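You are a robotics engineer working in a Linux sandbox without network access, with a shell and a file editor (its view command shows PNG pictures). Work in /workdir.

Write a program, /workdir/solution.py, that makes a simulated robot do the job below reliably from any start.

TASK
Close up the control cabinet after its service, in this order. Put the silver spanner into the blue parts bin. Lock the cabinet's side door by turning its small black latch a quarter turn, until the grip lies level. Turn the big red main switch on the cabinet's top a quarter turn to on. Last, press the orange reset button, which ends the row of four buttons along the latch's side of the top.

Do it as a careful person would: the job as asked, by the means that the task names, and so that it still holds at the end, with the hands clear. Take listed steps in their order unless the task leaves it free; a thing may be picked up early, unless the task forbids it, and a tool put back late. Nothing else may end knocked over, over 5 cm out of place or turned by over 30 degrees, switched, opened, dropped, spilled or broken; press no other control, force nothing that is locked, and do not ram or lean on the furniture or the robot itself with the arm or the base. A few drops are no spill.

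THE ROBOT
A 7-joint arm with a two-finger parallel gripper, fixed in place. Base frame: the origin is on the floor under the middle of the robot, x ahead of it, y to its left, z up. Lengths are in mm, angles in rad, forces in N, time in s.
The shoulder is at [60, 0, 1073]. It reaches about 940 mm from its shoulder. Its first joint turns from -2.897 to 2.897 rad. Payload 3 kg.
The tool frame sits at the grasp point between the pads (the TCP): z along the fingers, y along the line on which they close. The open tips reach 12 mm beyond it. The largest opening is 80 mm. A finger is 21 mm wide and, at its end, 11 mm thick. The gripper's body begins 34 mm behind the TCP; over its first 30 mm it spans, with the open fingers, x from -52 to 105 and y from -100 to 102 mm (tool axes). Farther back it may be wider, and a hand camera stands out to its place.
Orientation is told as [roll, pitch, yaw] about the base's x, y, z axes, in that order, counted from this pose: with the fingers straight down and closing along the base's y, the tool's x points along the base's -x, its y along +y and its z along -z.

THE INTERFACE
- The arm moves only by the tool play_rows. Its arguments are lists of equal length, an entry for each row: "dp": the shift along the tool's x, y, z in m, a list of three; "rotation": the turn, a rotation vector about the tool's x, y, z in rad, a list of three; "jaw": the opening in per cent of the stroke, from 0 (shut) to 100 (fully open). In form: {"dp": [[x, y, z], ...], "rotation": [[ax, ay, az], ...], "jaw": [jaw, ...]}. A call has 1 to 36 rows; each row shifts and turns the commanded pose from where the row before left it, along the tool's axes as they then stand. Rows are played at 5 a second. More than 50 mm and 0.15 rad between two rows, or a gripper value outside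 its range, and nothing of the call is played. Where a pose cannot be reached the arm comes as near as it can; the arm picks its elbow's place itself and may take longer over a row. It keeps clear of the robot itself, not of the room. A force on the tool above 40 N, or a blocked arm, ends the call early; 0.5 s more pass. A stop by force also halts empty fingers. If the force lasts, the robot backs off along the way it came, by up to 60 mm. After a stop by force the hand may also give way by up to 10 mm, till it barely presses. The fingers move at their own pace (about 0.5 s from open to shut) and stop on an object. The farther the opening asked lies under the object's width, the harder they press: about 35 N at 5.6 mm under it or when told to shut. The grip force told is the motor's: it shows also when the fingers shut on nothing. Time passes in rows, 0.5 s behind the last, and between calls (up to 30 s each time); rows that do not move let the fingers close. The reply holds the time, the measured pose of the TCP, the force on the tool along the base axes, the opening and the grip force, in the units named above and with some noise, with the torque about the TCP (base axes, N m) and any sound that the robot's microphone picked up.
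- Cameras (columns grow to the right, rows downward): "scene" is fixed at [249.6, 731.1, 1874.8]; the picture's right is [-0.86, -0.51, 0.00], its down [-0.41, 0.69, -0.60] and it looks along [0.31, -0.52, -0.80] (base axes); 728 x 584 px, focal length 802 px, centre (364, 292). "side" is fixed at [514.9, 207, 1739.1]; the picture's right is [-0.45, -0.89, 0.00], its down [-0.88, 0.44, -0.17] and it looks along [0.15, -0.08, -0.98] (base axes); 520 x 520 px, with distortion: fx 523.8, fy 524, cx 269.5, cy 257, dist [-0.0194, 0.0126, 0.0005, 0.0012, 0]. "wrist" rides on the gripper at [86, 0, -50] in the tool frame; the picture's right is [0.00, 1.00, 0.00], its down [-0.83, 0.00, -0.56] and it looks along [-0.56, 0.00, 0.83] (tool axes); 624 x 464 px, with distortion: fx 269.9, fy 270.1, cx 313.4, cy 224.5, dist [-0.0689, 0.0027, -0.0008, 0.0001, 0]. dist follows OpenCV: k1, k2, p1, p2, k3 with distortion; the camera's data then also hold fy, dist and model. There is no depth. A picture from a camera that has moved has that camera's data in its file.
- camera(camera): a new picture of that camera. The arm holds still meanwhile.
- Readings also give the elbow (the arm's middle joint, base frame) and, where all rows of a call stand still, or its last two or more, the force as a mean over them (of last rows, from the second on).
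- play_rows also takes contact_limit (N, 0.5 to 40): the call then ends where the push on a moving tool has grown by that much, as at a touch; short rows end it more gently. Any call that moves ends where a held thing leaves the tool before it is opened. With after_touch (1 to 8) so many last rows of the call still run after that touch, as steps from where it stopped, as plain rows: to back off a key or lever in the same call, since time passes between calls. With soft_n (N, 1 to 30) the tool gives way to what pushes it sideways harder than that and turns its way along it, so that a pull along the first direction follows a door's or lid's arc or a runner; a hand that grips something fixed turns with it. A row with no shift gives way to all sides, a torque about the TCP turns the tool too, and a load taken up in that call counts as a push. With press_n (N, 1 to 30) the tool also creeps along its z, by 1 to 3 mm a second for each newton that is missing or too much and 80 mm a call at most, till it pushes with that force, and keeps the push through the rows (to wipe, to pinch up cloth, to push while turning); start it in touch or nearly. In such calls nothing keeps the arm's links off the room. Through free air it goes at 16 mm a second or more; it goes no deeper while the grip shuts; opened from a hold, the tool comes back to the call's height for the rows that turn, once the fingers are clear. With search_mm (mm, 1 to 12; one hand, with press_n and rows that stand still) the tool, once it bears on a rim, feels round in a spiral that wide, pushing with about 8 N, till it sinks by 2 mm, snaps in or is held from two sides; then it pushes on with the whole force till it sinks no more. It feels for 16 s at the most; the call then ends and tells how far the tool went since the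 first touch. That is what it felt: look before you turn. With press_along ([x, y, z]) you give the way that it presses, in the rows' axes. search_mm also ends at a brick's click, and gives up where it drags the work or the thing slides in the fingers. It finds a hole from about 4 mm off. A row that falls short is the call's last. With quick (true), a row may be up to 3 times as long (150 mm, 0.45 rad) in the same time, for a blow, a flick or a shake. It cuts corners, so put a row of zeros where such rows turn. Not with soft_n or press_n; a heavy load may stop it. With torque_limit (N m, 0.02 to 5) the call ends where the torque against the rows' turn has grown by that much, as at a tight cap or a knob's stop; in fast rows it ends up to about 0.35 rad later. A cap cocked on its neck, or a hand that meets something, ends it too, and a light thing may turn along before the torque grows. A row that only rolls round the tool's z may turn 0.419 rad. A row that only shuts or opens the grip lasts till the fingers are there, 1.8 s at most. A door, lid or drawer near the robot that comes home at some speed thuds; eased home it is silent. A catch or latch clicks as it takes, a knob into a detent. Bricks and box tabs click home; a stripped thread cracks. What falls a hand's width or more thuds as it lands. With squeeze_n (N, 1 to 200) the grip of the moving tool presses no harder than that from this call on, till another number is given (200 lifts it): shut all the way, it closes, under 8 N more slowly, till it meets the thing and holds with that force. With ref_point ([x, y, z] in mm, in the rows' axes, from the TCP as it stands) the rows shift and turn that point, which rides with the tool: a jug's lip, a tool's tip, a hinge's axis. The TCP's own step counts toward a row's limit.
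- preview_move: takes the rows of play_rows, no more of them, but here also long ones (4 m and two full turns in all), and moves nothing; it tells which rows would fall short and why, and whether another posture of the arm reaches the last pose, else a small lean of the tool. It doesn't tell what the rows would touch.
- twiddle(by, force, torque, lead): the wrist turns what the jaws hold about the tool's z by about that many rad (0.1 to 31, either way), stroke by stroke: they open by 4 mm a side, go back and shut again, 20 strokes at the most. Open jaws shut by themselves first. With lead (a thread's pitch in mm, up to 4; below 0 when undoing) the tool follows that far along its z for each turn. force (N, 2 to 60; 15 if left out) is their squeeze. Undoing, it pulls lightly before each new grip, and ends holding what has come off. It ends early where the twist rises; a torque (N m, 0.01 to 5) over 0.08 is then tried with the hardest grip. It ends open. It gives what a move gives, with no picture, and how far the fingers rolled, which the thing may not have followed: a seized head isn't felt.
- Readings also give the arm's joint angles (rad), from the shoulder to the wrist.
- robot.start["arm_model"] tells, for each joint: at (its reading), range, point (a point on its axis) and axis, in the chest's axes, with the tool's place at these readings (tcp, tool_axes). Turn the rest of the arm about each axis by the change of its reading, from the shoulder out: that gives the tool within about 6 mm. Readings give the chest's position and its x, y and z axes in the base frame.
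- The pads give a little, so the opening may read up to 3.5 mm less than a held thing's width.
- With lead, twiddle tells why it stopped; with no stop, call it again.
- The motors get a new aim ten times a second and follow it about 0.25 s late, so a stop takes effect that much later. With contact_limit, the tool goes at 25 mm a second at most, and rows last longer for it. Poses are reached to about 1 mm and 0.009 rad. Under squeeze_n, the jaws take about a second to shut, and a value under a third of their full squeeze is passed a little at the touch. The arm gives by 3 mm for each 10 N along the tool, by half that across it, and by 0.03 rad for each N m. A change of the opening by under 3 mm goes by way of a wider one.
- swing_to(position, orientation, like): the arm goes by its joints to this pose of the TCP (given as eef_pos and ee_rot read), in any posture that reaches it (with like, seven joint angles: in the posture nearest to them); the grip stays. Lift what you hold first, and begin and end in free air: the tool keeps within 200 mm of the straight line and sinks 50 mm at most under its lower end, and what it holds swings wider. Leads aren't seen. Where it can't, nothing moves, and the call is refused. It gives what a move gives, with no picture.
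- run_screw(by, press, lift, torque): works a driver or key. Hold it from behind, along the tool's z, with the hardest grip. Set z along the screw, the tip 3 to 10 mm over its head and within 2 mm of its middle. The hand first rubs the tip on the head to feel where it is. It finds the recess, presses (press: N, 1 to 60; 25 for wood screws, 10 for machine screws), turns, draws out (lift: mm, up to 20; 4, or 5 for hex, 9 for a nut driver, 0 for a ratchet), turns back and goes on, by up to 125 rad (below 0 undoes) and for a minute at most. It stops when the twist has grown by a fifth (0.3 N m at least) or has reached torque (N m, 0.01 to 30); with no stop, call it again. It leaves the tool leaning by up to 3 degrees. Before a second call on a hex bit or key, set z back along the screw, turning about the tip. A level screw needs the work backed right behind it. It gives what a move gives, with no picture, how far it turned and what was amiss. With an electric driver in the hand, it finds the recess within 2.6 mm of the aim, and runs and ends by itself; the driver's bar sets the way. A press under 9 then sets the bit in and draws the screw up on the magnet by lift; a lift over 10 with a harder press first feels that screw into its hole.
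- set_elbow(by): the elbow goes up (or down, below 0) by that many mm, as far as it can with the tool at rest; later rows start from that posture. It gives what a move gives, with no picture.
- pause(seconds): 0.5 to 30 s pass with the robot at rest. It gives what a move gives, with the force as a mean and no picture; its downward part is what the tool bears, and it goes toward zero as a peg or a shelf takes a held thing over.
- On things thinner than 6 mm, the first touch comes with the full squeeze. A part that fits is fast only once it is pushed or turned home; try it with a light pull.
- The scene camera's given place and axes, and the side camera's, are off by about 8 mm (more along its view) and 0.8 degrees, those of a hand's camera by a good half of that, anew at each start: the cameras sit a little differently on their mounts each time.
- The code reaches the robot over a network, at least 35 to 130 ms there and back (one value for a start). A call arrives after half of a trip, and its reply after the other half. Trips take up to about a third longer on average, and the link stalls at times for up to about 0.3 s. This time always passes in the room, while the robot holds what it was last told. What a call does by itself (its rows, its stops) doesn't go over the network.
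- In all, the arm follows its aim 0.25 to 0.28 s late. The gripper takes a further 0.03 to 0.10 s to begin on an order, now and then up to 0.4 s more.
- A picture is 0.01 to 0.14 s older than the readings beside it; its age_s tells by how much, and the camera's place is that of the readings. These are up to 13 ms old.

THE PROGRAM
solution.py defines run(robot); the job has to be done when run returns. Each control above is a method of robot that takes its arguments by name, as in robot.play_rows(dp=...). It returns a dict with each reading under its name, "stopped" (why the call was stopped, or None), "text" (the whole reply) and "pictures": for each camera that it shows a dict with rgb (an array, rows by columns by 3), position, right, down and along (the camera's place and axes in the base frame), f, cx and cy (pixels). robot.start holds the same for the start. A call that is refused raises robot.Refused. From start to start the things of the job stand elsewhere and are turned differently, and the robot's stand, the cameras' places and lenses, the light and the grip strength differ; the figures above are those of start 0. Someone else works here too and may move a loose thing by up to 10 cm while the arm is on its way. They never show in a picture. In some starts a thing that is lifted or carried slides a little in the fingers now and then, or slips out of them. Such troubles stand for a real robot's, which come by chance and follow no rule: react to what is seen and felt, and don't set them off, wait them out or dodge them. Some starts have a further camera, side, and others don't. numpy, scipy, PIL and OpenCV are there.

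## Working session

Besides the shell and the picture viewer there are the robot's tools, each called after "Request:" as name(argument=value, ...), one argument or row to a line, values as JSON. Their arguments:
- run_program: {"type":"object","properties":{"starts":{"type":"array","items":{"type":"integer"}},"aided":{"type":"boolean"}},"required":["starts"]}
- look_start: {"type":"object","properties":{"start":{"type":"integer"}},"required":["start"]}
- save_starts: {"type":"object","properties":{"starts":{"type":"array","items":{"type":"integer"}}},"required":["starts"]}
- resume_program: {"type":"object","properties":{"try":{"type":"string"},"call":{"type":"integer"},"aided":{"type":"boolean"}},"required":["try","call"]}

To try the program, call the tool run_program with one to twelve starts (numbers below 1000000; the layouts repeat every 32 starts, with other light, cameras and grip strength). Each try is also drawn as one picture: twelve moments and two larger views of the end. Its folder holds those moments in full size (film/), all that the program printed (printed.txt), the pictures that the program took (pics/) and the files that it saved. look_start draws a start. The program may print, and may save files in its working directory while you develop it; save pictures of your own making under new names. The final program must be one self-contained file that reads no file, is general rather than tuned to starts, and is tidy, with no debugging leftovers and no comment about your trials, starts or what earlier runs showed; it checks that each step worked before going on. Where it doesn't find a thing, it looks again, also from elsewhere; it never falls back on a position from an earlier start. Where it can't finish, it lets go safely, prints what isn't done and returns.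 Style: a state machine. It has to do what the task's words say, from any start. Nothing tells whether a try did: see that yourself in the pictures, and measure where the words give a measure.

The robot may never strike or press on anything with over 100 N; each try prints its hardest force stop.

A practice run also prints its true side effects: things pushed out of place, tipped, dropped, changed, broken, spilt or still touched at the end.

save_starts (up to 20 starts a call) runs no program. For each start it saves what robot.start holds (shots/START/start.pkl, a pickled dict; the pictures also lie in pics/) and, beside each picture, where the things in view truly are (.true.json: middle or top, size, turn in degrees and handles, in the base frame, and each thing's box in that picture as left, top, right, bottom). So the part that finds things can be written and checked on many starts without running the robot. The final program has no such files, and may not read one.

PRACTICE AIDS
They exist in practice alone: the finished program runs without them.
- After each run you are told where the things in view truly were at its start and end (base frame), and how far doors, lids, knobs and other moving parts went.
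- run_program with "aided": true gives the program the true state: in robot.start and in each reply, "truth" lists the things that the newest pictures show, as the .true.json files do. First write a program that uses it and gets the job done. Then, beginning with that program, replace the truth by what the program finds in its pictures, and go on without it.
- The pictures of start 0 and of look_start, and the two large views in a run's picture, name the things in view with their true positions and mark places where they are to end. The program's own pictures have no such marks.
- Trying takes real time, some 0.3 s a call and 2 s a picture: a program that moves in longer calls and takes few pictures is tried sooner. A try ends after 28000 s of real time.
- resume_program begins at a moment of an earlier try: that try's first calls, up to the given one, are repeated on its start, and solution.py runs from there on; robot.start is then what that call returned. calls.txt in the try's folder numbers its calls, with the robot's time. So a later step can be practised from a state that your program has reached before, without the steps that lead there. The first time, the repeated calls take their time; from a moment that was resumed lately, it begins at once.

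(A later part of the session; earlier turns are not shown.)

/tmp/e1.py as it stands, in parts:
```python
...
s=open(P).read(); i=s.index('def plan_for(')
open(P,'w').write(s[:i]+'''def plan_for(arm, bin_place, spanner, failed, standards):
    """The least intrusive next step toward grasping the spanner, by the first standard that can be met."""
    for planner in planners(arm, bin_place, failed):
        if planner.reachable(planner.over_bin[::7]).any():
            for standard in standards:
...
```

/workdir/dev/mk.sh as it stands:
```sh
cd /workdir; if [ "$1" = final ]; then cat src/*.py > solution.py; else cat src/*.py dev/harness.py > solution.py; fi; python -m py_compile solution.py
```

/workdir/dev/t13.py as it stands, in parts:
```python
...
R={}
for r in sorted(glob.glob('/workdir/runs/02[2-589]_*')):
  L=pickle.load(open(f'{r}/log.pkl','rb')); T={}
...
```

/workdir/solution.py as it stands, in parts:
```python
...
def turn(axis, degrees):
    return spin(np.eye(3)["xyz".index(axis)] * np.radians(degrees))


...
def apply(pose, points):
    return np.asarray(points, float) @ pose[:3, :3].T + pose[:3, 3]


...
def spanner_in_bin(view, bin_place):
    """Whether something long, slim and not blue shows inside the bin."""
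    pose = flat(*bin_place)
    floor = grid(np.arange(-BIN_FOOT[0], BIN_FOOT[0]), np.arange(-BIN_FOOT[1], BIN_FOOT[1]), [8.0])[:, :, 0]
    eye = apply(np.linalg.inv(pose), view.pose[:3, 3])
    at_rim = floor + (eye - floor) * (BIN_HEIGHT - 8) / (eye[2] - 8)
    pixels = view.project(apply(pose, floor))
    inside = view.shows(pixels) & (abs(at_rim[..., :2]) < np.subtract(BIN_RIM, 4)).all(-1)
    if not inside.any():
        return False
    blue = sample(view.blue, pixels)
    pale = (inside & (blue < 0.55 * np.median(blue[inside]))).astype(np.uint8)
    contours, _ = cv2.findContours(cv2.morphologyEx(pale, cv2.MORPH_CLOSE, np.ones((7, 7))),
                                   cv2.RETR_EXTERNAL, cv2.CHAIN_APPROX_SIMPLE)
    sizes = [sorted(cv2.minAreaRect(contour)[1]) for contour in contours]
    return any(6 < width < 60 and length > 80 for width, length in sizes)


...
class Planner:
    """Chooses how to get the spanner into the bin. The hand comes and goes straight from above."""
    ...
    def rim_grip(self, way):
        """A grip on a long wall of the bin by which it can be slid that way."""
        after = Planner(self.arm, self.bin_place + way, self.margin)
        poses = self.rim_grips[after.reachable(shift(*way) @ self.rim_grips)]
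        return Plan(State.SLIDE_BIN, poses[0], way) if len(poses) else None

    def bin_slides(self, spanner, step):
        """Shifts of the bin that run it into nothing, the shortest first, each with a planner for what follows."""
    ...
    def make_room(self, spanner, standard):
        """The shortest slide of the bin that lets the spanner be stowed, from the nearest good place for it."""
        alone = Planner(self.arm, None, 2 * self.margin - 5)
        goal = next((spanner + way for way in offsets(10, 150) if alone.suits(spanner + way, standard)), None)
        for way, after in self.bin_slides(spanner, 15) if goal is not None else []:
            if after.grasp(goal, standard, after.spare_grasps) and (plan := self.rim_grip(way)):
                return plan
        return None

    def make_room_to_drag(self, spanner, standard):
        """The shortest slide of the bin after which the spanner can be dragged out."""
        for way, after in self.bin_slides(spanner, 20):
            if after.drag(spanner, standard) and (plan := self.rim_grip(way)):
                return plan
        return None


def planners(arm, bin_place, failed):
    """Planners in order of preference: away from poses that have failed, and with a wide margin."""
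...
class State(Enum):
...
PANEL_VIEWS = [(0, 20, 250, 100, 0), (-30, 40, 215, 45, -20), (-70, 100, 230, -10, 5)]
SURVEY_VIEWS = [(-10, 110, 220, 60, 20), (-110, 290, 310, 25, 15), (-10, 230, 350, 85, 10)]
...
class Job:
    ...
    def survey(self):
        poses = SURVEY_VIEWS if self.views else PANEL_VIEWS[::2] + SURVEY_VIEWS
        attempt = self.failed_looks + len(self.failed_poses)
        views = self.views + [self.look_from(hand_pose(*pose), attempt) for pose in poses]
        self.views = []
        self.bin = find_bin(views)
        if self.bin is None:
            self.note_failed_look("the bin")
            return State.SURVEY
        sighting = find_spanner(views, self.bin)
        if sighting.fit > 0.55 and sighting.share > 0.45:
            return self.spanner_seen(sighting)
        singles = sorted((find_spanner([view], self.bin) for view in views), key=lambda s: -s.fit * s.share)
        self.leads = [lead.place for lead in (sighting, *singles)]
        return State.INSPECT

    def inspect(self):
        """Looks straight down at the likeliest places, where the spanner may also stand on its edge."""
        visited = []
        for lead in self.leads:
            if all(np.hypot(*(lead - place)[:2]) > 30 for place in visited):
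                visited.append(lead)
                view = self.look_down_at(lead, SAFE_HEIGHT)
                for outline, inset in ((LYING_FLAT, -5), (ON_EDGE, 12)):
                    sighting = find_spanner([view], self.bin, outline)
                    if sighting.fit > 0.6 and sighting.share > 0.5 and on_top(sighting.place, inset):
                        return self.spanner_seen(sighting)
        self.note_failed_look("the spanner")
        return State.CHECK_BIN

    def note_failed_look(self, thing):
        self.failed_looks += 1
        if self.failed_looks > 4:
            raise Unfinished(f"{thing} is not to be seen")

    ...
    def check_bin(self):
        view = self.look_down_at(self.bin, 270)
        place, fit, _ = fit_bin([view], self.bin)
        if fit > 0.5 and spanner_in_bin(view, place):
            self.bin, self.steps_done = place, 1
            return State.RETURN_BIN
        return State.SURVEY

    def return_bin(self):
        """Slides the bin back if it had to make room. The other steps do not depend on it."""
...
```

```bash
cd /workdir && sed -i "s#for r in sorted(glob.glob('/workdir/runs/02\[2-589\]_\*')):#for r in [f[:-8] for f in sorted(glob.glob('/workdir/runs/02[2-589]_*/log.pkl'))]:#" dev/t13.py && time OMP_NUM_THREADS=1 python dev/t13.py; df -h /workdir | tail -1
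```

```text
flat 50
   [(163, '029_start21', 49), (164, '029_start21', 50), (165, '022_start14', 24), (165, '025_start29', 13), (165, '/025_start4', 17)]
   [(9, '029_start18', 49), (59, '025_start22', 66), (66, '025_start22', 69), (72, '024_start22', 58), (166, '029_start21', 49)]
   [(0, '024_start22', 58), (0, '025_start22', 66), (0, '025_start22', 69), (0, '/025_start4', 20), (0, '028_start11', 10)]
out 71
   [(47, '029_start25', 65), (43, '029_start25', 64), (16, '024_start22', 28), (13, '024_start22', 19), (11, '024_start22', 37)]
   [(134, '029_start25', 64), (125, '029_start18', 32), (123, '029_start18', 9), (123, '029_start25', 65), (115, '025_start22', 38)]
   [(136, '029_start25', 64), (127, '024_start29', 12), (124, '029_start25', 65), (103, '024_start29', 40), (98, '029_start18', 33)]
lean 5
   [(58, '025_start13', 23), (72, '025_start13', 12), (98, '025_start13', 34), (139, '/025_start8', 23), (140, '/025_start8', 13)]
   [(65, '025_start13', 23), (95, '025_start13', 12), (123, '025_start13', 34), (167, '/025_start8', 13), (174, '/025_start8', 23)]
   [(70, '025_start13', 23), (99, '025_start13', 12), (128, '025_start13', 34), (173, '/025_start8', 13), (181, '/025_start8', 23)]
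/dev/vda        252G  5.4G   76G   7% /
real	0m18.364s
user	0m15.707s
sys	0m2.889s
```

```bash
cd /workdir && cat > dev/e5.py <<'E'
import sys; sys.path.insert(0,'dev'); from ed import *
sub(D,"6 < width < 60 and length > 80","6 < width < 60 < length")
sub(P,'''                return plan
        return None


def planners(''','''                return plan
        return None

    def unprop(self):
        """The shortest slide of the bin that pulls its lip from under a spanner which leans on it from outside."""
        away = apply(turn("z", self.bin_place[2]), (0, 1, 0))
        spanner = self.bin_place - 210 * away + [0, 0, 90]
        plans = (self.rim_grip(way) for way, _ in self.bin_slides(spanner, 15) if way @ away > 35)
        return next(filter(None, plans), None)


def planners(''')
sub(J,'''        self.note_failed_look("the spanner")
        return State.CHECK_BIN
''','''        self.note_failed_look("the spanner")
        if self.failed_looks == 2 and self.tries[State.STOW] and (plan := Planner(self.arm, self.bin, 8).unprop()):
            self.plan = plan
            return State.SLIDE_BIN
        return State.CHECK_BIN
''')
sub(J,'''        """Looks straight down at the likeliest places, where the spanner may also stand on its edge."""''','''        """Looks straight down at the likeliest places. A fallen spanner may stand on its edge, or lean on the bin."""''')
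sub(J,"poses = SURVEY_VIEWS if self.views else PANEL_VIEWS[::2] + SURVEY_VIEWS","poses = SURVEY_VIEWS if len(self.views) >= len(PANEL_VIEWS) else PANEL_VIEWS[::2] + SURVEY_VIEWS")
sub(J,'''            return State.RETURN_BIN
        return State.SURVEY
''','''            return State.RETURN_BIN
        self.views = [view]
        return State.SURVEY
''')
E
python dev/e5.py; cat > dev/x_res.py <<'E'

class Job(Job):
    def __init__(s,r):
        super().__init__(r); s.tries[State.STOW]=1
    def reach_latch(s): return State.DONE
E
sh dev/mk.sh && cat dev/x_res.py >> solution.py && tail -n 2 runs/029_start16/calls.txt runs/029_start17/calls.txt runs/029_start25/calls.txt | cut -c1-120
```

```text
==> runs/029_start16/calls.txt <==
39 66.3 s camera
40 66.4 s camera

==> runs/029_start17/calls.txt <==
126 241.7 s camera
127 241.8 s camera

==> runs/029_start25/calls.txt <==
236 458.1 s camera
237 458.2 s camera
```

```bash
cd /workdir; ls; ls src dev; wc -l src/*.py; cat dev/mk.sh; cat dev/x_res.py; ls runs | tail -20
```

```text
__pycache__
dev
pics
runs
shots
solution.py
src
start0
dev:
b1.py
b2.py
ba0.py
ba1.py
ba2.py
c1.py
data.py
e1.py
e2.py
e3.py
e4.py
e5.py
e6.py
ed.py
env.py
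f.sh
g.sh
g1.py
g2.py
g3.py
h.sh
harness.py
k1.py
k2.py
k3.py
k4.py
k5.py
k6.py
kin0.py
l1.py
l2.py
lib0.py
m_scene.jpg
m_side.jpg
m_wrist.jpg
mk.sh
mont.py
nd.sh
pics.py
r11.pkl
s1.py
s2.py
s3.py
src_v1
src_v2
src_v3
src_v4
surv.pkl
t.py
t10.py
t11.py
t12.py
t13.py
t2.py
t3.py
t3b.py
t4.py
t5.py
t6.py
t7.py
t8.py
t9.py
t_coarse.py
t_plan.py
tr.sh
truth.py
u1.py
u2.py
v.jpg
v1.py
v2.jpg
vis0.py
x9.pkl
x_chaos.py
x_drop.py
x_err.py
x_grasp.py
x_grip.py
x_lift.py
x_res.py

src:
a_head.py
b_arm.py
c_see.py
d_things.py
e_plan.py
f_job.py
  113 src/a_head.py
  184 src/b_arm.py
  181 src/c_see.py
  237 src/d_things.py
  268 src/e_plan.py
  402 src/f_job.py
 1385 total
cd /workdir; if [ "$1" = final ]; then cat src/*.py > solution.py; else cat src/*.py dev/harness.py > solution.py; fi; python -m py_compile solution.py

class Job(Job):
    def __init__(s,r):
        super().__init__(r); s.tries[State.STOW]=1
    def reach_latch(s): return State.DONE
028_start10
028_start11
028_start14
028_start15
028_start2
028_start20
028_start27
028_start5
028_start7
028_start9
029_start10
029_start11
029_start15
029_start16
029_start17
029_start18
029_start21
029_start23
029_start25
029_start3
```

```bash
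cd /workdir; cat src/a_head.py src/b_arm.py src/c_see.py
```

```text
"""Close up the control cabinet: stow the spanner, lock the door, switch on, press reset.

Lengths are in mm and poses are 4 x 4 matrices. Once the cabinet is found, all work is
done in the cabinet frame: origin on the top under the main switch, x across the top away
from the latch's door, y along the rows of buttons toward the free end of the top, z up.
"""
import contextlib
import functools
import itertools
import warnings
from collections import Counter, namedtuple
from enum import Enum, auto

import cv2
import numpy as np
from scipy.optimize import least_squares
from scipy.spatial.transform import Rotation

# ---------------------------------------------------------------- shapes of the things

LAMPS = [(colour, side * 95, y) for side in (-1, 1)
         for colour, y in (("red", 8), ("yellow", 58), ("green", 108))]
LAMP_HEIGHT, LAMP_RADIUS = 9.5, 14
LABELS = [(side * 59.1, y, 19.05, 13.5) for side in (-1, 1) for y in (-35.9, 8.2, 58.3, 108.4)]
LABELS.append((0, -53.9, 36.1, 7))
RESET_BUTTON = (-95, -36, 16)
TOP_X, TOP_Y = (-128, 141), (-76, 547)
BIN_RIM, BIN_FOOT, BIN_HEIGHT, BIN_LIP = (75, 117.5), (70, 112), 125, 71
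SPANNER_RING, SPANNER_HEAD, SPANNER_THICKNESS = (-76, 10.5), (72, 14), 6
SPANNER_BALANCE = 3
SPANNER_SHANK = [(-67, 6), (0, 6.4), (35, 7.3), (60, 9.3)]


class Unfinished(Exception):
    """The job cannot be carried on; the message says why."""


# ---------------------------------------------------------------- geometry

def shift(x=0.0, y=0.0, z=0.0):
    pose = np.eye(4)
    pose[:3, 3] = x, y, z
    return pose


def spin(vector):
    pose = np.eye(4)
    pose[:3, :3] = Rotation.from_rotvec(vector).as_matrix()
    return pose


def turn(axis, degrees):
    return spin(np.eye(3)["xyz".index(axis)] * np.radians(degrees))


def flat(x, y, yaw):
    """A place on the top, turned by yaw degrees."""
    return shift(x, y) @ turn("z", yaw)


FINGERS_DOWN = np.diag([-1.0, 1.0, -1.0, 1.0])


def hand_pose(x, y, z, yaw, lean=0):
    """Fingers down and leaning toward yaw, with the hand camera behind them."""
    return shift(x, y, z) @ turn("z", yaw) @ turn("y", -lean) @ FINGERS_DOWN


def heading(poses):
    """The yaw (rad) that is left of a hand's pose when it is tipped back to fingers down."""
    return np.arctan2(-poses[..., 1, 0] - poses[..., 0, 1], poses[..., 1, 1] - poses[..., 0, 0])


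def apply(pose, points):
    return np.asarray(points, float) @ pose[:3, :3].T + pose[:3, 3]


def difference(a, b):
    """Shift (outer axes) and rotation vector (axes of a) that lead from pose a to pose b."""
    return b[:3, 3] - a[:3, 3], Rotation.from_matrix(a[:3, :3].T @ b[:3, :3]).as_rotvec()


def distance(a, b):
    return np.linalg.norm(a[..., :3, 3] - b[..., :3, 3], axis=-1)


def between(a, b, step, angle):
    """Evenly spaced poses after a, up to and including b."""
    move, rotation = difference(a, b)
    count = int(max(1, np.ceil(np.linalg.norm(move) / step), np.ceil(np.linalg.norm(rotation) / angle)))
    return [shift(*move * k / count) @ a @ spin(rotation * k / count) for k in range(1, count + 1)]


def corners(half_x, half_y, z=0.0):
    return np.array([(half_x, half_y, z), (-half_x, half_y, z), (-half_x, -half_y, z), (half_x, -half_y, z)])


def on_top(points, inset):
    return ((points[..., 0] > TOP_X[0] + inset) & (points[..., 0] < TOP_X[1] - inset)
            & (points[..., 1] > TOP_Y[0] + inset) & (points[..., 1] < TOP_Y[1] - inset))


def grid(*axes):
    return np.stack(np.meshgrid(*axes, indexing="ij"), -1)


def offsets(step, longest):
    """Level shifts, the shortest first."""
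    table = step * grid(*[np.arange(-(longest // step), longest // step + 1)] * 2, [0]).reshape(-1, 3)
    length = np.linalg.norm(table, axis=1)
    return table[length.argsort()][np.sort(length) <= longest]


# ---------------------------------------------------------------- the arm

WRIST_BEHIND_TCP, WRIST_OFFSET, STRETCH = 207, 88, 708


class Kinematics:
    """The arm's model, for many sets of joint angles at once (base frame)."""

    def __init__(self, start):
        model, chest = start["arm_model"], np.array(start["chest position"])
        self.rest, self.limits = np.array(model["at"]), np.array(model["range"])
        self.points, self.axes = np.array(model["point"]) + chest, np.array(model["axis"])
        self.axes /= np.linalg.norm(self.axes, axis=1)[:, None]
        self.tool = shift(*np.array(model["tcp"]) + chest)
        self.tool[:3, :3] = np.transpose(model["tool_axes"])
        self.shoulder = self.points[1]

    def forward(self, joints):
        """The tool's poses, and a point on each joint's axis with its direction."""
        pose, points, axes = np.tile(np.eye(4), (len(joints), 1, 1)), [], []
        for i, (point, axis) in enumerate(zip(self.points, self.axes)):
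            points.append(pose[:, :3, :3] @ point + pose[:, :3, 3])
            axes.append(pose[:, :3, :3] @ axis)
            angle, cross = (joints[:, i] - self.rest[i])[:, None, None], np.cross(np.eye(3), axis)
            pose[:, :3, :3] = pose[:, :3, :3] @ (
                np.eye(3) + np.sin(angle) * cross + (1 - np.cos(angle)) * (cross @ cross))
            pose[:, :3, 3] = points[-1] - pose[:, :3, :3] @ point
        return pose @ self.tool, np.stack(points, 1), np.stack(axes, 1)

    def inverse(self, goals, seeds, rounds=40):
        """Joint angles for the goals, and whether they reach them with room at the joints' ends."""
        joints = np.array(seeds, float)
        low, high = self.limits[:, 0] + 0.2, self.limits[:, 1] - 0.2
        low[3] = 0.75
        for _ in range(rounds):
            pose, points, axes = self.forward(joints)
            twist = Rotation.from_matrix(goals[..., :3, :3] @ pose[:, :3, :3].transpose(0, 2, 1))
            error = np.hstack([(goals[..., :3, 3] - pose[:, :3, 3]) / 300, twist.as_rotvec()])
            jacobian = np.concatenate([np.cross(axes, pose[:, None, :3, 3] - points) / 300, axes], 2)
            damping = np.eye(6) * (1e-4 + 0.05 * (error ** 2).sum(1))[:, None, None]
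            change = jacobian @ np.linalg.solve(jacobian.transpose(0, 2, 1) @ jacobian + damping, error[..., None])
            joints = joints + change[..., 0]
            inside = ((joints > low) & (joints < high)).all(1)
            joints = np.clip(joints, low, high)
        return joints, inside & (np.linalg.norm(error, axis=1) < 0.003)

    def wrist(self, goals):
        return goals[:, :3, 3] - WRIST_BEHIND_TCP * goals[:, :3, 2] - self.shoulder

    def within_reach(self, goals):
        wrist = self.wrist(goals)
        along = (wrist * goals[:, :3, 2]).sum(1)
        across = np.linalg.norm(np.cross(wrist, goals[:, :3, 2]), axis=1)
        return np.hypot(along, across - WRIST_OFFSET) < STRETCH

    def roll(self, goals):
        """About where the last joint stands for goals with the fingers more or less down."""
        wrist, middle = self.wrist(goals), self.limits[6].mean()
        return (np.arctan2(wrist[:, 1], wrist[:, 0]) - heading(goals) - middle + np.pi) % (2 * np.pi) - np.pi + middle

    def overhand(self, goals):
        """Elbow-up postures for such goals."""
        wrist = self.wrist(goals)
        seeds = np.tile([0, 0.5, 0, 1.7, 0, 0.8, 0], (len(goals), 1))
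        seeds[:, 0], seeds[:, 6] = np.arctan2(wrist[:, 1], wrist[:, 0]), self.roll(goals)
        return self.inverse(goals, seeds, 25)

    def beside(self, goal):
        """An elbow-up posture for a goal with the fingers about level and pointing to the arm's right, or None."""
        wrist = self.wrist(goal[None])[0]
        joints, reached = self.inverse(goal[None], [[np.arctan2(wrist[1], wrist[0]), 0.4, 0.1, 2.2, -1.5, 1.6, 1.1]])
        return joints[0] if reached[0] else None

    def balls(self, joints):
        """Centres and radii of balls that cover the forearm and the wrist."""
        pose, points, axes = self.forward(joints)
        wrist, along, side = points[:, 4], axes[:, 4], axes[:, 5]
        balls = [(wrist + side * s - along * a, r) for s, a, r in (
            (0, 0, 52), (40, 0, 52), (75, 0, 52), (80, 60, 42), (75, 120, 40), (45, 180, 45), (0, 260, 60))]
        balls += [(pose[:, :3, 3] - pose[:, :3, 2] * back, 45) for back in (160, 207, 245)]
        return np.stack([centre for centre, _ in balls], 1), np.array([r for _, r in balls])


def measured_pose(reading):
    pose = shift(*reading["eef_pos"])
    pose[:3, :3] = Rotation.from_euler("xyz", reading["ee_rot"]).as_matrix()
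    return pose @ FINGERS_DOWN


class Arm:
    """Moves the tool through poses given in the working frame."""

    def __init__(self, robot):
        self.robot, self.reading = robot, robot.start
        self.model = Kinematics(robot.start)
        self.frame = np.eye(4)
        self.commanded = measured_pose(robot.start)
        self.jaw = 80
        self.clicks = 0

    @property
    def pose(self):
        return np.linalg.inv(self.frame) @ self.commanded

    @property
    def opening(self):
        return self.reading["opening"]

    def note(self, reading, goal=None):
        """Takes in a reply, and tells whether the move ran to its end."""
        self.reading = reading
        self.clicks += any(line.startswith("heard") and "click" in line for line in reading["text"].split("\n"))
        arrived = not reading["stopped"] and "out of reach" not in reading["text"]
        self.commanded = measured_pose(reading)
        if arrived and goal is not None:
            # Under load the arm gives, and the next rows still start from where it was sent.
            if distance(self.frame @ goal, self.commanded) < 2 or np.linalg.norm(reading["ft_force"]) > 3:
                self.commanded = self.frame @ goal
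        return arrived

    def rows(self, poses):
        steps = [np.linalg.inv(a) @ b for a, b in zip([self.pose] + poses, poses)]
        return {"dp": [(step[:3, 3] / 1000).tolist() for step in steps],
                "rotation": [Rotation.from_matrix(step[:3, :3]).as_rotvec().tolist() for step in steps],
                "jaw": [self.jaw / 0.8] * len(steps)}

    def follow(self, poses, **options):
        """Plays the poses as rows and comes to rest. False if the arm was stopped or fell short."""
        poses = list(poses) + [poses[-1]]
        for i in range(0, len(poses), 36):
            part = poses[i:i + 36]
            reply = self.robot.play_rows(**self.rows(part), **options)
            if not self.note(reply, None if "press_n" in options else part[-1]):
                return False
        return True

    def move(self, goal, step=35, angle=0.12, **options):
        """A straight move, corrected once if it ends beside the goal."""
        arrived = self.follow(between(self.pose, goal, step, angle), **options)
        if arrived and "press_n" not in options and distance(self.pose, goal) > 1:
            return self.follow([goal], **options)
        return arrived

    def grip(self, opening, **options):
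        """Sets the fingers and waits till they are there or have stopped on something."""
        self.jaw = opening
        for count in range(4):
            before = self.opening
            self.move(self.pose, **options)
            if abs(self.opening - opening) < 1.5 or (count and abs(self.opening - before) < 0.7):
                return

    def carry(self, goal, lateness):
        """A straight way to the goal, turning round the side that the last joint allows.

        The greater the lateness, the later on the way the hand tips over."""
        start = self.pose
        yaw = heading(goal) - heading(start)
        roll_a, roll_b = self.model.roll(self.frame @ np.array([start, goal]))
        yaw += 2 * np.pi * np.round((roll_a - roll_b - yaw) / (2 * np.pi))
        move, tip = difference(start, goal @ spin([0, 0, yaw]))
        parts = np.linspace(0, 1, int(2 + max(np.linalg.norm(move) / 20, (np.linalg.norm(tip) + abs(yaw)) / 0.11)))
        return np.array([shift(*move * part) @ start @ spin(tip * part ** lateness) @ spin([0, 0, -yaw * part])
                         for part in parts])

    def posture(self, goal):
        """An elbow-up posture for the goal, or None."""
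        joints, reached = self.model.overhand(self.frame @ goal[None])
        return joints[0] if reached[0] else None

    def swing(self, goal, joints):
        """Goes by the joints to the goal, in the given posture."""
        pose = self.frame @ goal @ FINGERS_DOWN
        with warnings.catch_warnings():
            warnings.simplefilter("ignore")
            angles = Rotation.from_matrix(pose[:3, :3]).as_euler("xyz")
        try:
            reply = self.robot.swing_to(position=pose[:3, 3].tolist(), orientation=angles.tolist(),
                                        like=joints.tolist())
        except self.robot.Refused:
            return False
        return self.note(reply, goal) and self.move(goal)


# ---------------------------------------------------------------- pictures

class View:
    """One picture, with its camera placed in the working frame."""

    def __init__(self, picture):
        self.rgb = np.ascontiguousarray(picture["rgb"])
        self.lens = np.array([[picture["f"], 0, picture["cx"]],
                              [0, picture.get("fy", picture["f"]), picture["cy"]], [0, 0, 1]], float)
        self.dist = np.array(picture.get("dist", np.zeros(5)), float)
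        left, _, right = np.linalg.svd(np.column_stack([picture["right"], picture["down"], picture["along"]]))
        self.given = shift(*picture["position"])
        self.given[:3, :3] = left @ right
        self.pose = self.given
        self.grey = self.rgb.astype(np.float32).mean(2)
        smooth = cv2.GaussianBlur(self.rgb.astype(np.float32), (0, 0), 0.6)
        self.blue = (smooth[..., 2] - smooth[..., :2].max(2)) / (smooth[..., 2] + 15)

    def place(self, frame, mount):
        """Puts the camera into a frame, corrected by its mount's shift (mm) and turn (mrad)."""
        self.pose = np.linalg.inv(frame) @ self.given @ shift(*mount[:3]) @ spin(mount[3:] / 1000)

    def project(self, points):
        local = (np.asarray(points, float) - self.pose[:3, 3]) @ self.pose[:3, :3]
        depth = np.maximum(local[..., 2], 1e-6)
        x, y = np.clip(local[..., 0] / depth, -3, 3), np.clip(local[..., 1] / depth, -3, 3)
        k1, k2, p1, p2, k3 = self.dist
        r2 = np.minimum(x * x + y * y, 3.5)
        gain = 1 + r2 * (k1 + r2 * (k2 + r2 * k3))
        bent = np.stack([x * gain + 2 * p1 * x * y + p2 * (r2 + 2 * x * x),
                         y * gain + p1 * (r2 + 2 * y * y) + 2 * p2 * x * y], -1)
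        return bent * self.lens.diagonal()[:2] + self.lens[:2, 2]

    def shows(self, pixels):
        """Which pixels lie in the part of the hand camera's picture that the fingers leave free."""
        limit = self.rgb.shape[1] - 4, self.lens[1, 2] + 0.2 * self.lens[1, 1]
        return ((pixels > 3) & (pixels < limit)).all(-1)

    def rays(self, pixels):
        ideal = cv2.undistortPointsIter(np.reshape(pixels, (-1, 1, 2)).astype(float), self.lens, self.dist,
                                        None, None, (3, 30, 1e-9))[:, 0]
        return np.column_stack([ideal, np.ones(len(ideal))]) @ self.pose[:3, :3].T


def sample(image, pixels):
    """The image's values at any array of pixel positions; zero outside the picture."""
    pixels = np.asarray(pixels, np.float32)
    table = pixels.reshape(len(pixels), -1, 2)
    return cv2.remap(image, table, None, cv2.INTER_LINEAR).reshape(pixels.shape[:-1])


def find_edges(view, image, points, tangents, outward, reach, least):
    """Looks across model edges for the strongest outward rise of the image, within reach pixels.

    Returns which edges were found, where they lie in the picture, and their normals there."""
    pixels = view.project(points)
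    along = view.project(points + tangents) - pixels
    along /= np.linalg.norm(along, axis=1)[:, None] + 1e-9
    normals = along[:, ::-1] * [1, -1]
    normals *= np.sign(((view.project(points + outward) - pixels) * normals).sum(1))[:, None]
    steps = np.arange(-reach - 1, reach + 1.01, 0.25)
    strip = (pixels[:, None, None] + normals[:, None, None] * steps[:, None, None]
             + along[:, None, None] * np.arange(-2, 3)[:, None])
    profile = sample(image, strip).mean(2)
    rise = profile[:, 8:] - profile[:, :-8]
    best, rows = rise[:, 1:-1].argmax(1) + 1, np.arange(len(points))
    before, peak, after = (rise[rows, best + k] for k in (-1, 0, 1))
    offset = steps[4 + best] + 0.25 * np.clip((before - after) / (2 * (before - 2 * peak + after) - 1e-6), -1, 1)
    border = reach + 4
    inside = ((pixels > border) & (pixels < np.array(image.shape[::-1]) - border)).all(1)
    found = inside & (peak > least) & (peak >= before) & (peak >= after)
    return found, pixels + normals * offset[:, None], normals


# ---------------------------------------------------------------- finding the cabinet

def colour_spots(view):
    """Centres and areas of compact green, yellow and red spots."""
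    hsv = cv2.cvtColor(cv2.GaussianBlur(view.rgb, (0, 0), 0.7), cv2.COLOR_RGB2HSV_FULL).astype(np.float32)
    hue, saturation, value = hsv[..., 0] * 360 / 256, hsv[..., 1] / 255, hsv[..., 2] / 255
    hues = {"green": (hue > 135) & (hue < 195), "yellow": (hue > 28) & (hue < 64), "red": (hue > 330) | (hue < 10)}
    spots = {}
    for colour, levels in (("green", (0.25, 0.45)), ("yellow", (0.4, 0.55, 0.7)), ("red", (0.3, 0.5))):
        rows = []
        for level in levels:
            mask = hues[colour] & (saturation > level) & (value > 0.25)
            _, _, stats, centres = cv2.connectedComponentsWithStats(mask.astype(np.uint8))
            for (_, _, width, height, area), centre in zip(stats[1:], centres[1:]):
                compact = 25 < area < 12000 and area > 0.55 * width * height and 0.3 < width / height < 3.3
                if compact and all(np.hypot(*centre - row[:2]) > 3 for row in rows):
                    rows.append((*centre, area))
        spots[colour] = np.reshape(rows, (-1, 3))
    return spots


def spot_cabinet(view):
    """Finds the pattern of coloured buttons in one picture.

    Returns the cabinet's pose in the view's frame and the matched (button, pixel) pairs, or None."""
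    seen = {}
    for colour, spots in colour_spots(view).items():
        if len(spots):
            rays = view.rays(spots[:, :2])
            down = rays[:, 2] < -0.25
            # Where each ray is at unit depth under the camera, and the depth at which a button looks that big.
            depth = -rays[:, 2] * view.lens[0, 0] * LAMP_RADIUS * np.sqrt(np.pi / spots[:, 2])
            seen[colour] = ((rays[:, 0] + 1j * rays[:, 1]) / -rays[:, 2])[down], depth[down], spots[down, :2]
    lamps = [(colour, complex(x, y)) for colour, x, y in LAMPS if colour in seen and len(seen[colour][0])]
    best, best_score = None, 0
    for (colour_a, a), (colour_b, b) in itertools.combinations(lamps, 2):
        if a.real == b.real:
            continue
        at_a, at_b = (part.ravel() for part in np.meshgrid(seen[colour_a][0], seen[colour_b][0]))
        scale = (at_b - at_a + 1e-9) / (b - a)
        origin = at_a - scale * a
        misses, nearest = [], []
        for colour, lamp in lamps:
            places, depth, _ = seen[colour]
            miss = abs((origin + scale * lamp)[:, None] - places) / abs(scale)[:, None]
            miss[abs(np.log(depth * abs(scale)[:, None])) > 0.6] = np.inf
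            misses.append(miss.min(1))
            nearest.append(miss.argmin(1))
        scores = np.clip(1 - (np.array(misses) / 9) ** 2, 0, 1)
        i = scores.sum(0).argmax()
        if scores[:, i].sum() > best_score:
            best_score = scores[:, i].sum()
            best = [(lamp, seen[colour][0][k[i]], seen[colour][2][k[i]])
                    for (colour, lamp), k, score in zip(lamps, nearest, scores[:, i]) if score > 0]
    if best_score < 4.2:
        return None
    scale, origin = np.polyfit([lamp for lamp, _, _ in best], [place for _, place, _ in best], 1)
    centre = view.pose[:3, 3] + np.array([origin.real, origin.imag, -1]) / abs(scale) - [0, 0, LAMP_HEIGHT]
    pairs = [((lamp.real, lamp.imag, LAMP_HEIGHT), pixel) for lamp, _, pixel in best]
    return shift(*centre) @ turn("z", np.angle(scale, deg=True)), pairs


def label_edges():
    points, outward = [], []
    for (x, y, half_x, half_y), side, part in itertools.product(LABELS, (-1, 1), (-0.5, 0.5)):
        points += [(x + side * half_x, y + part * half_y, -1), (x + part * half_x, y + side * half_y, -1)]
        outward += [(side, 0, 0), (0, side, 0)]
    return np.array(points, float), np.cross([0, 0, 1.0], outward), np.array(outward, float)


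def calibrate(views, rough):
    """Fits the cabinet's pose and the hand camera's mount to the buttons, then to the labels' edges.

    Returns both, or None if too little of the panel fits."""
    spread = np.array([40, 40, 40, 5, 5, 5, 5, 9, 9, 9])

    def place(x):
        frame = rough @ shift(*x[:3]) @ turn("z", x[3])
        for view in views:
            view.place(frame, x[4:])
        return frame, x[4:]

    def solve(x, misfit, noise):
        def residuals(x):
            place(x)
            return np.concatenate(misfit() + [x / spread * noise * 0.5])
        x = least_squares(residuals, x, loss="soft_l1", f_scale=noise, x_scale=spread).x
        place(x)
        return x

    def button_misfit():
        return [(view.project(buttons) - pixels).ravel() for view, buttons, pixels in sightings]

    def label_misfit():
        return [((view.project(points) - at) * normals).sum(1)[found] for view, (found, at, normals) in zip(views, edges)]

    sightings = [(view, *map(np.array, zip(*found[1]))) for view in views if (found := spot_cabinet(view))]
    if len(sightings) < 2:
        return None
    x = solve(np.zeros(len(spread)), button_misfit, 1.0)
    points, tangents, outward = label_edges()
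    for reach in (4, 2, 1.5):
        edges = [find_edges(view, view.grey, points, tangents, outward, reach, 15) for view in views]
        x = solve(x, label_misfit, 0.2)
    return place(x) if sum((abs(misfit) < 0.6).sum() >= 30 for misfit in label_misfit()) >= 3 else None
```

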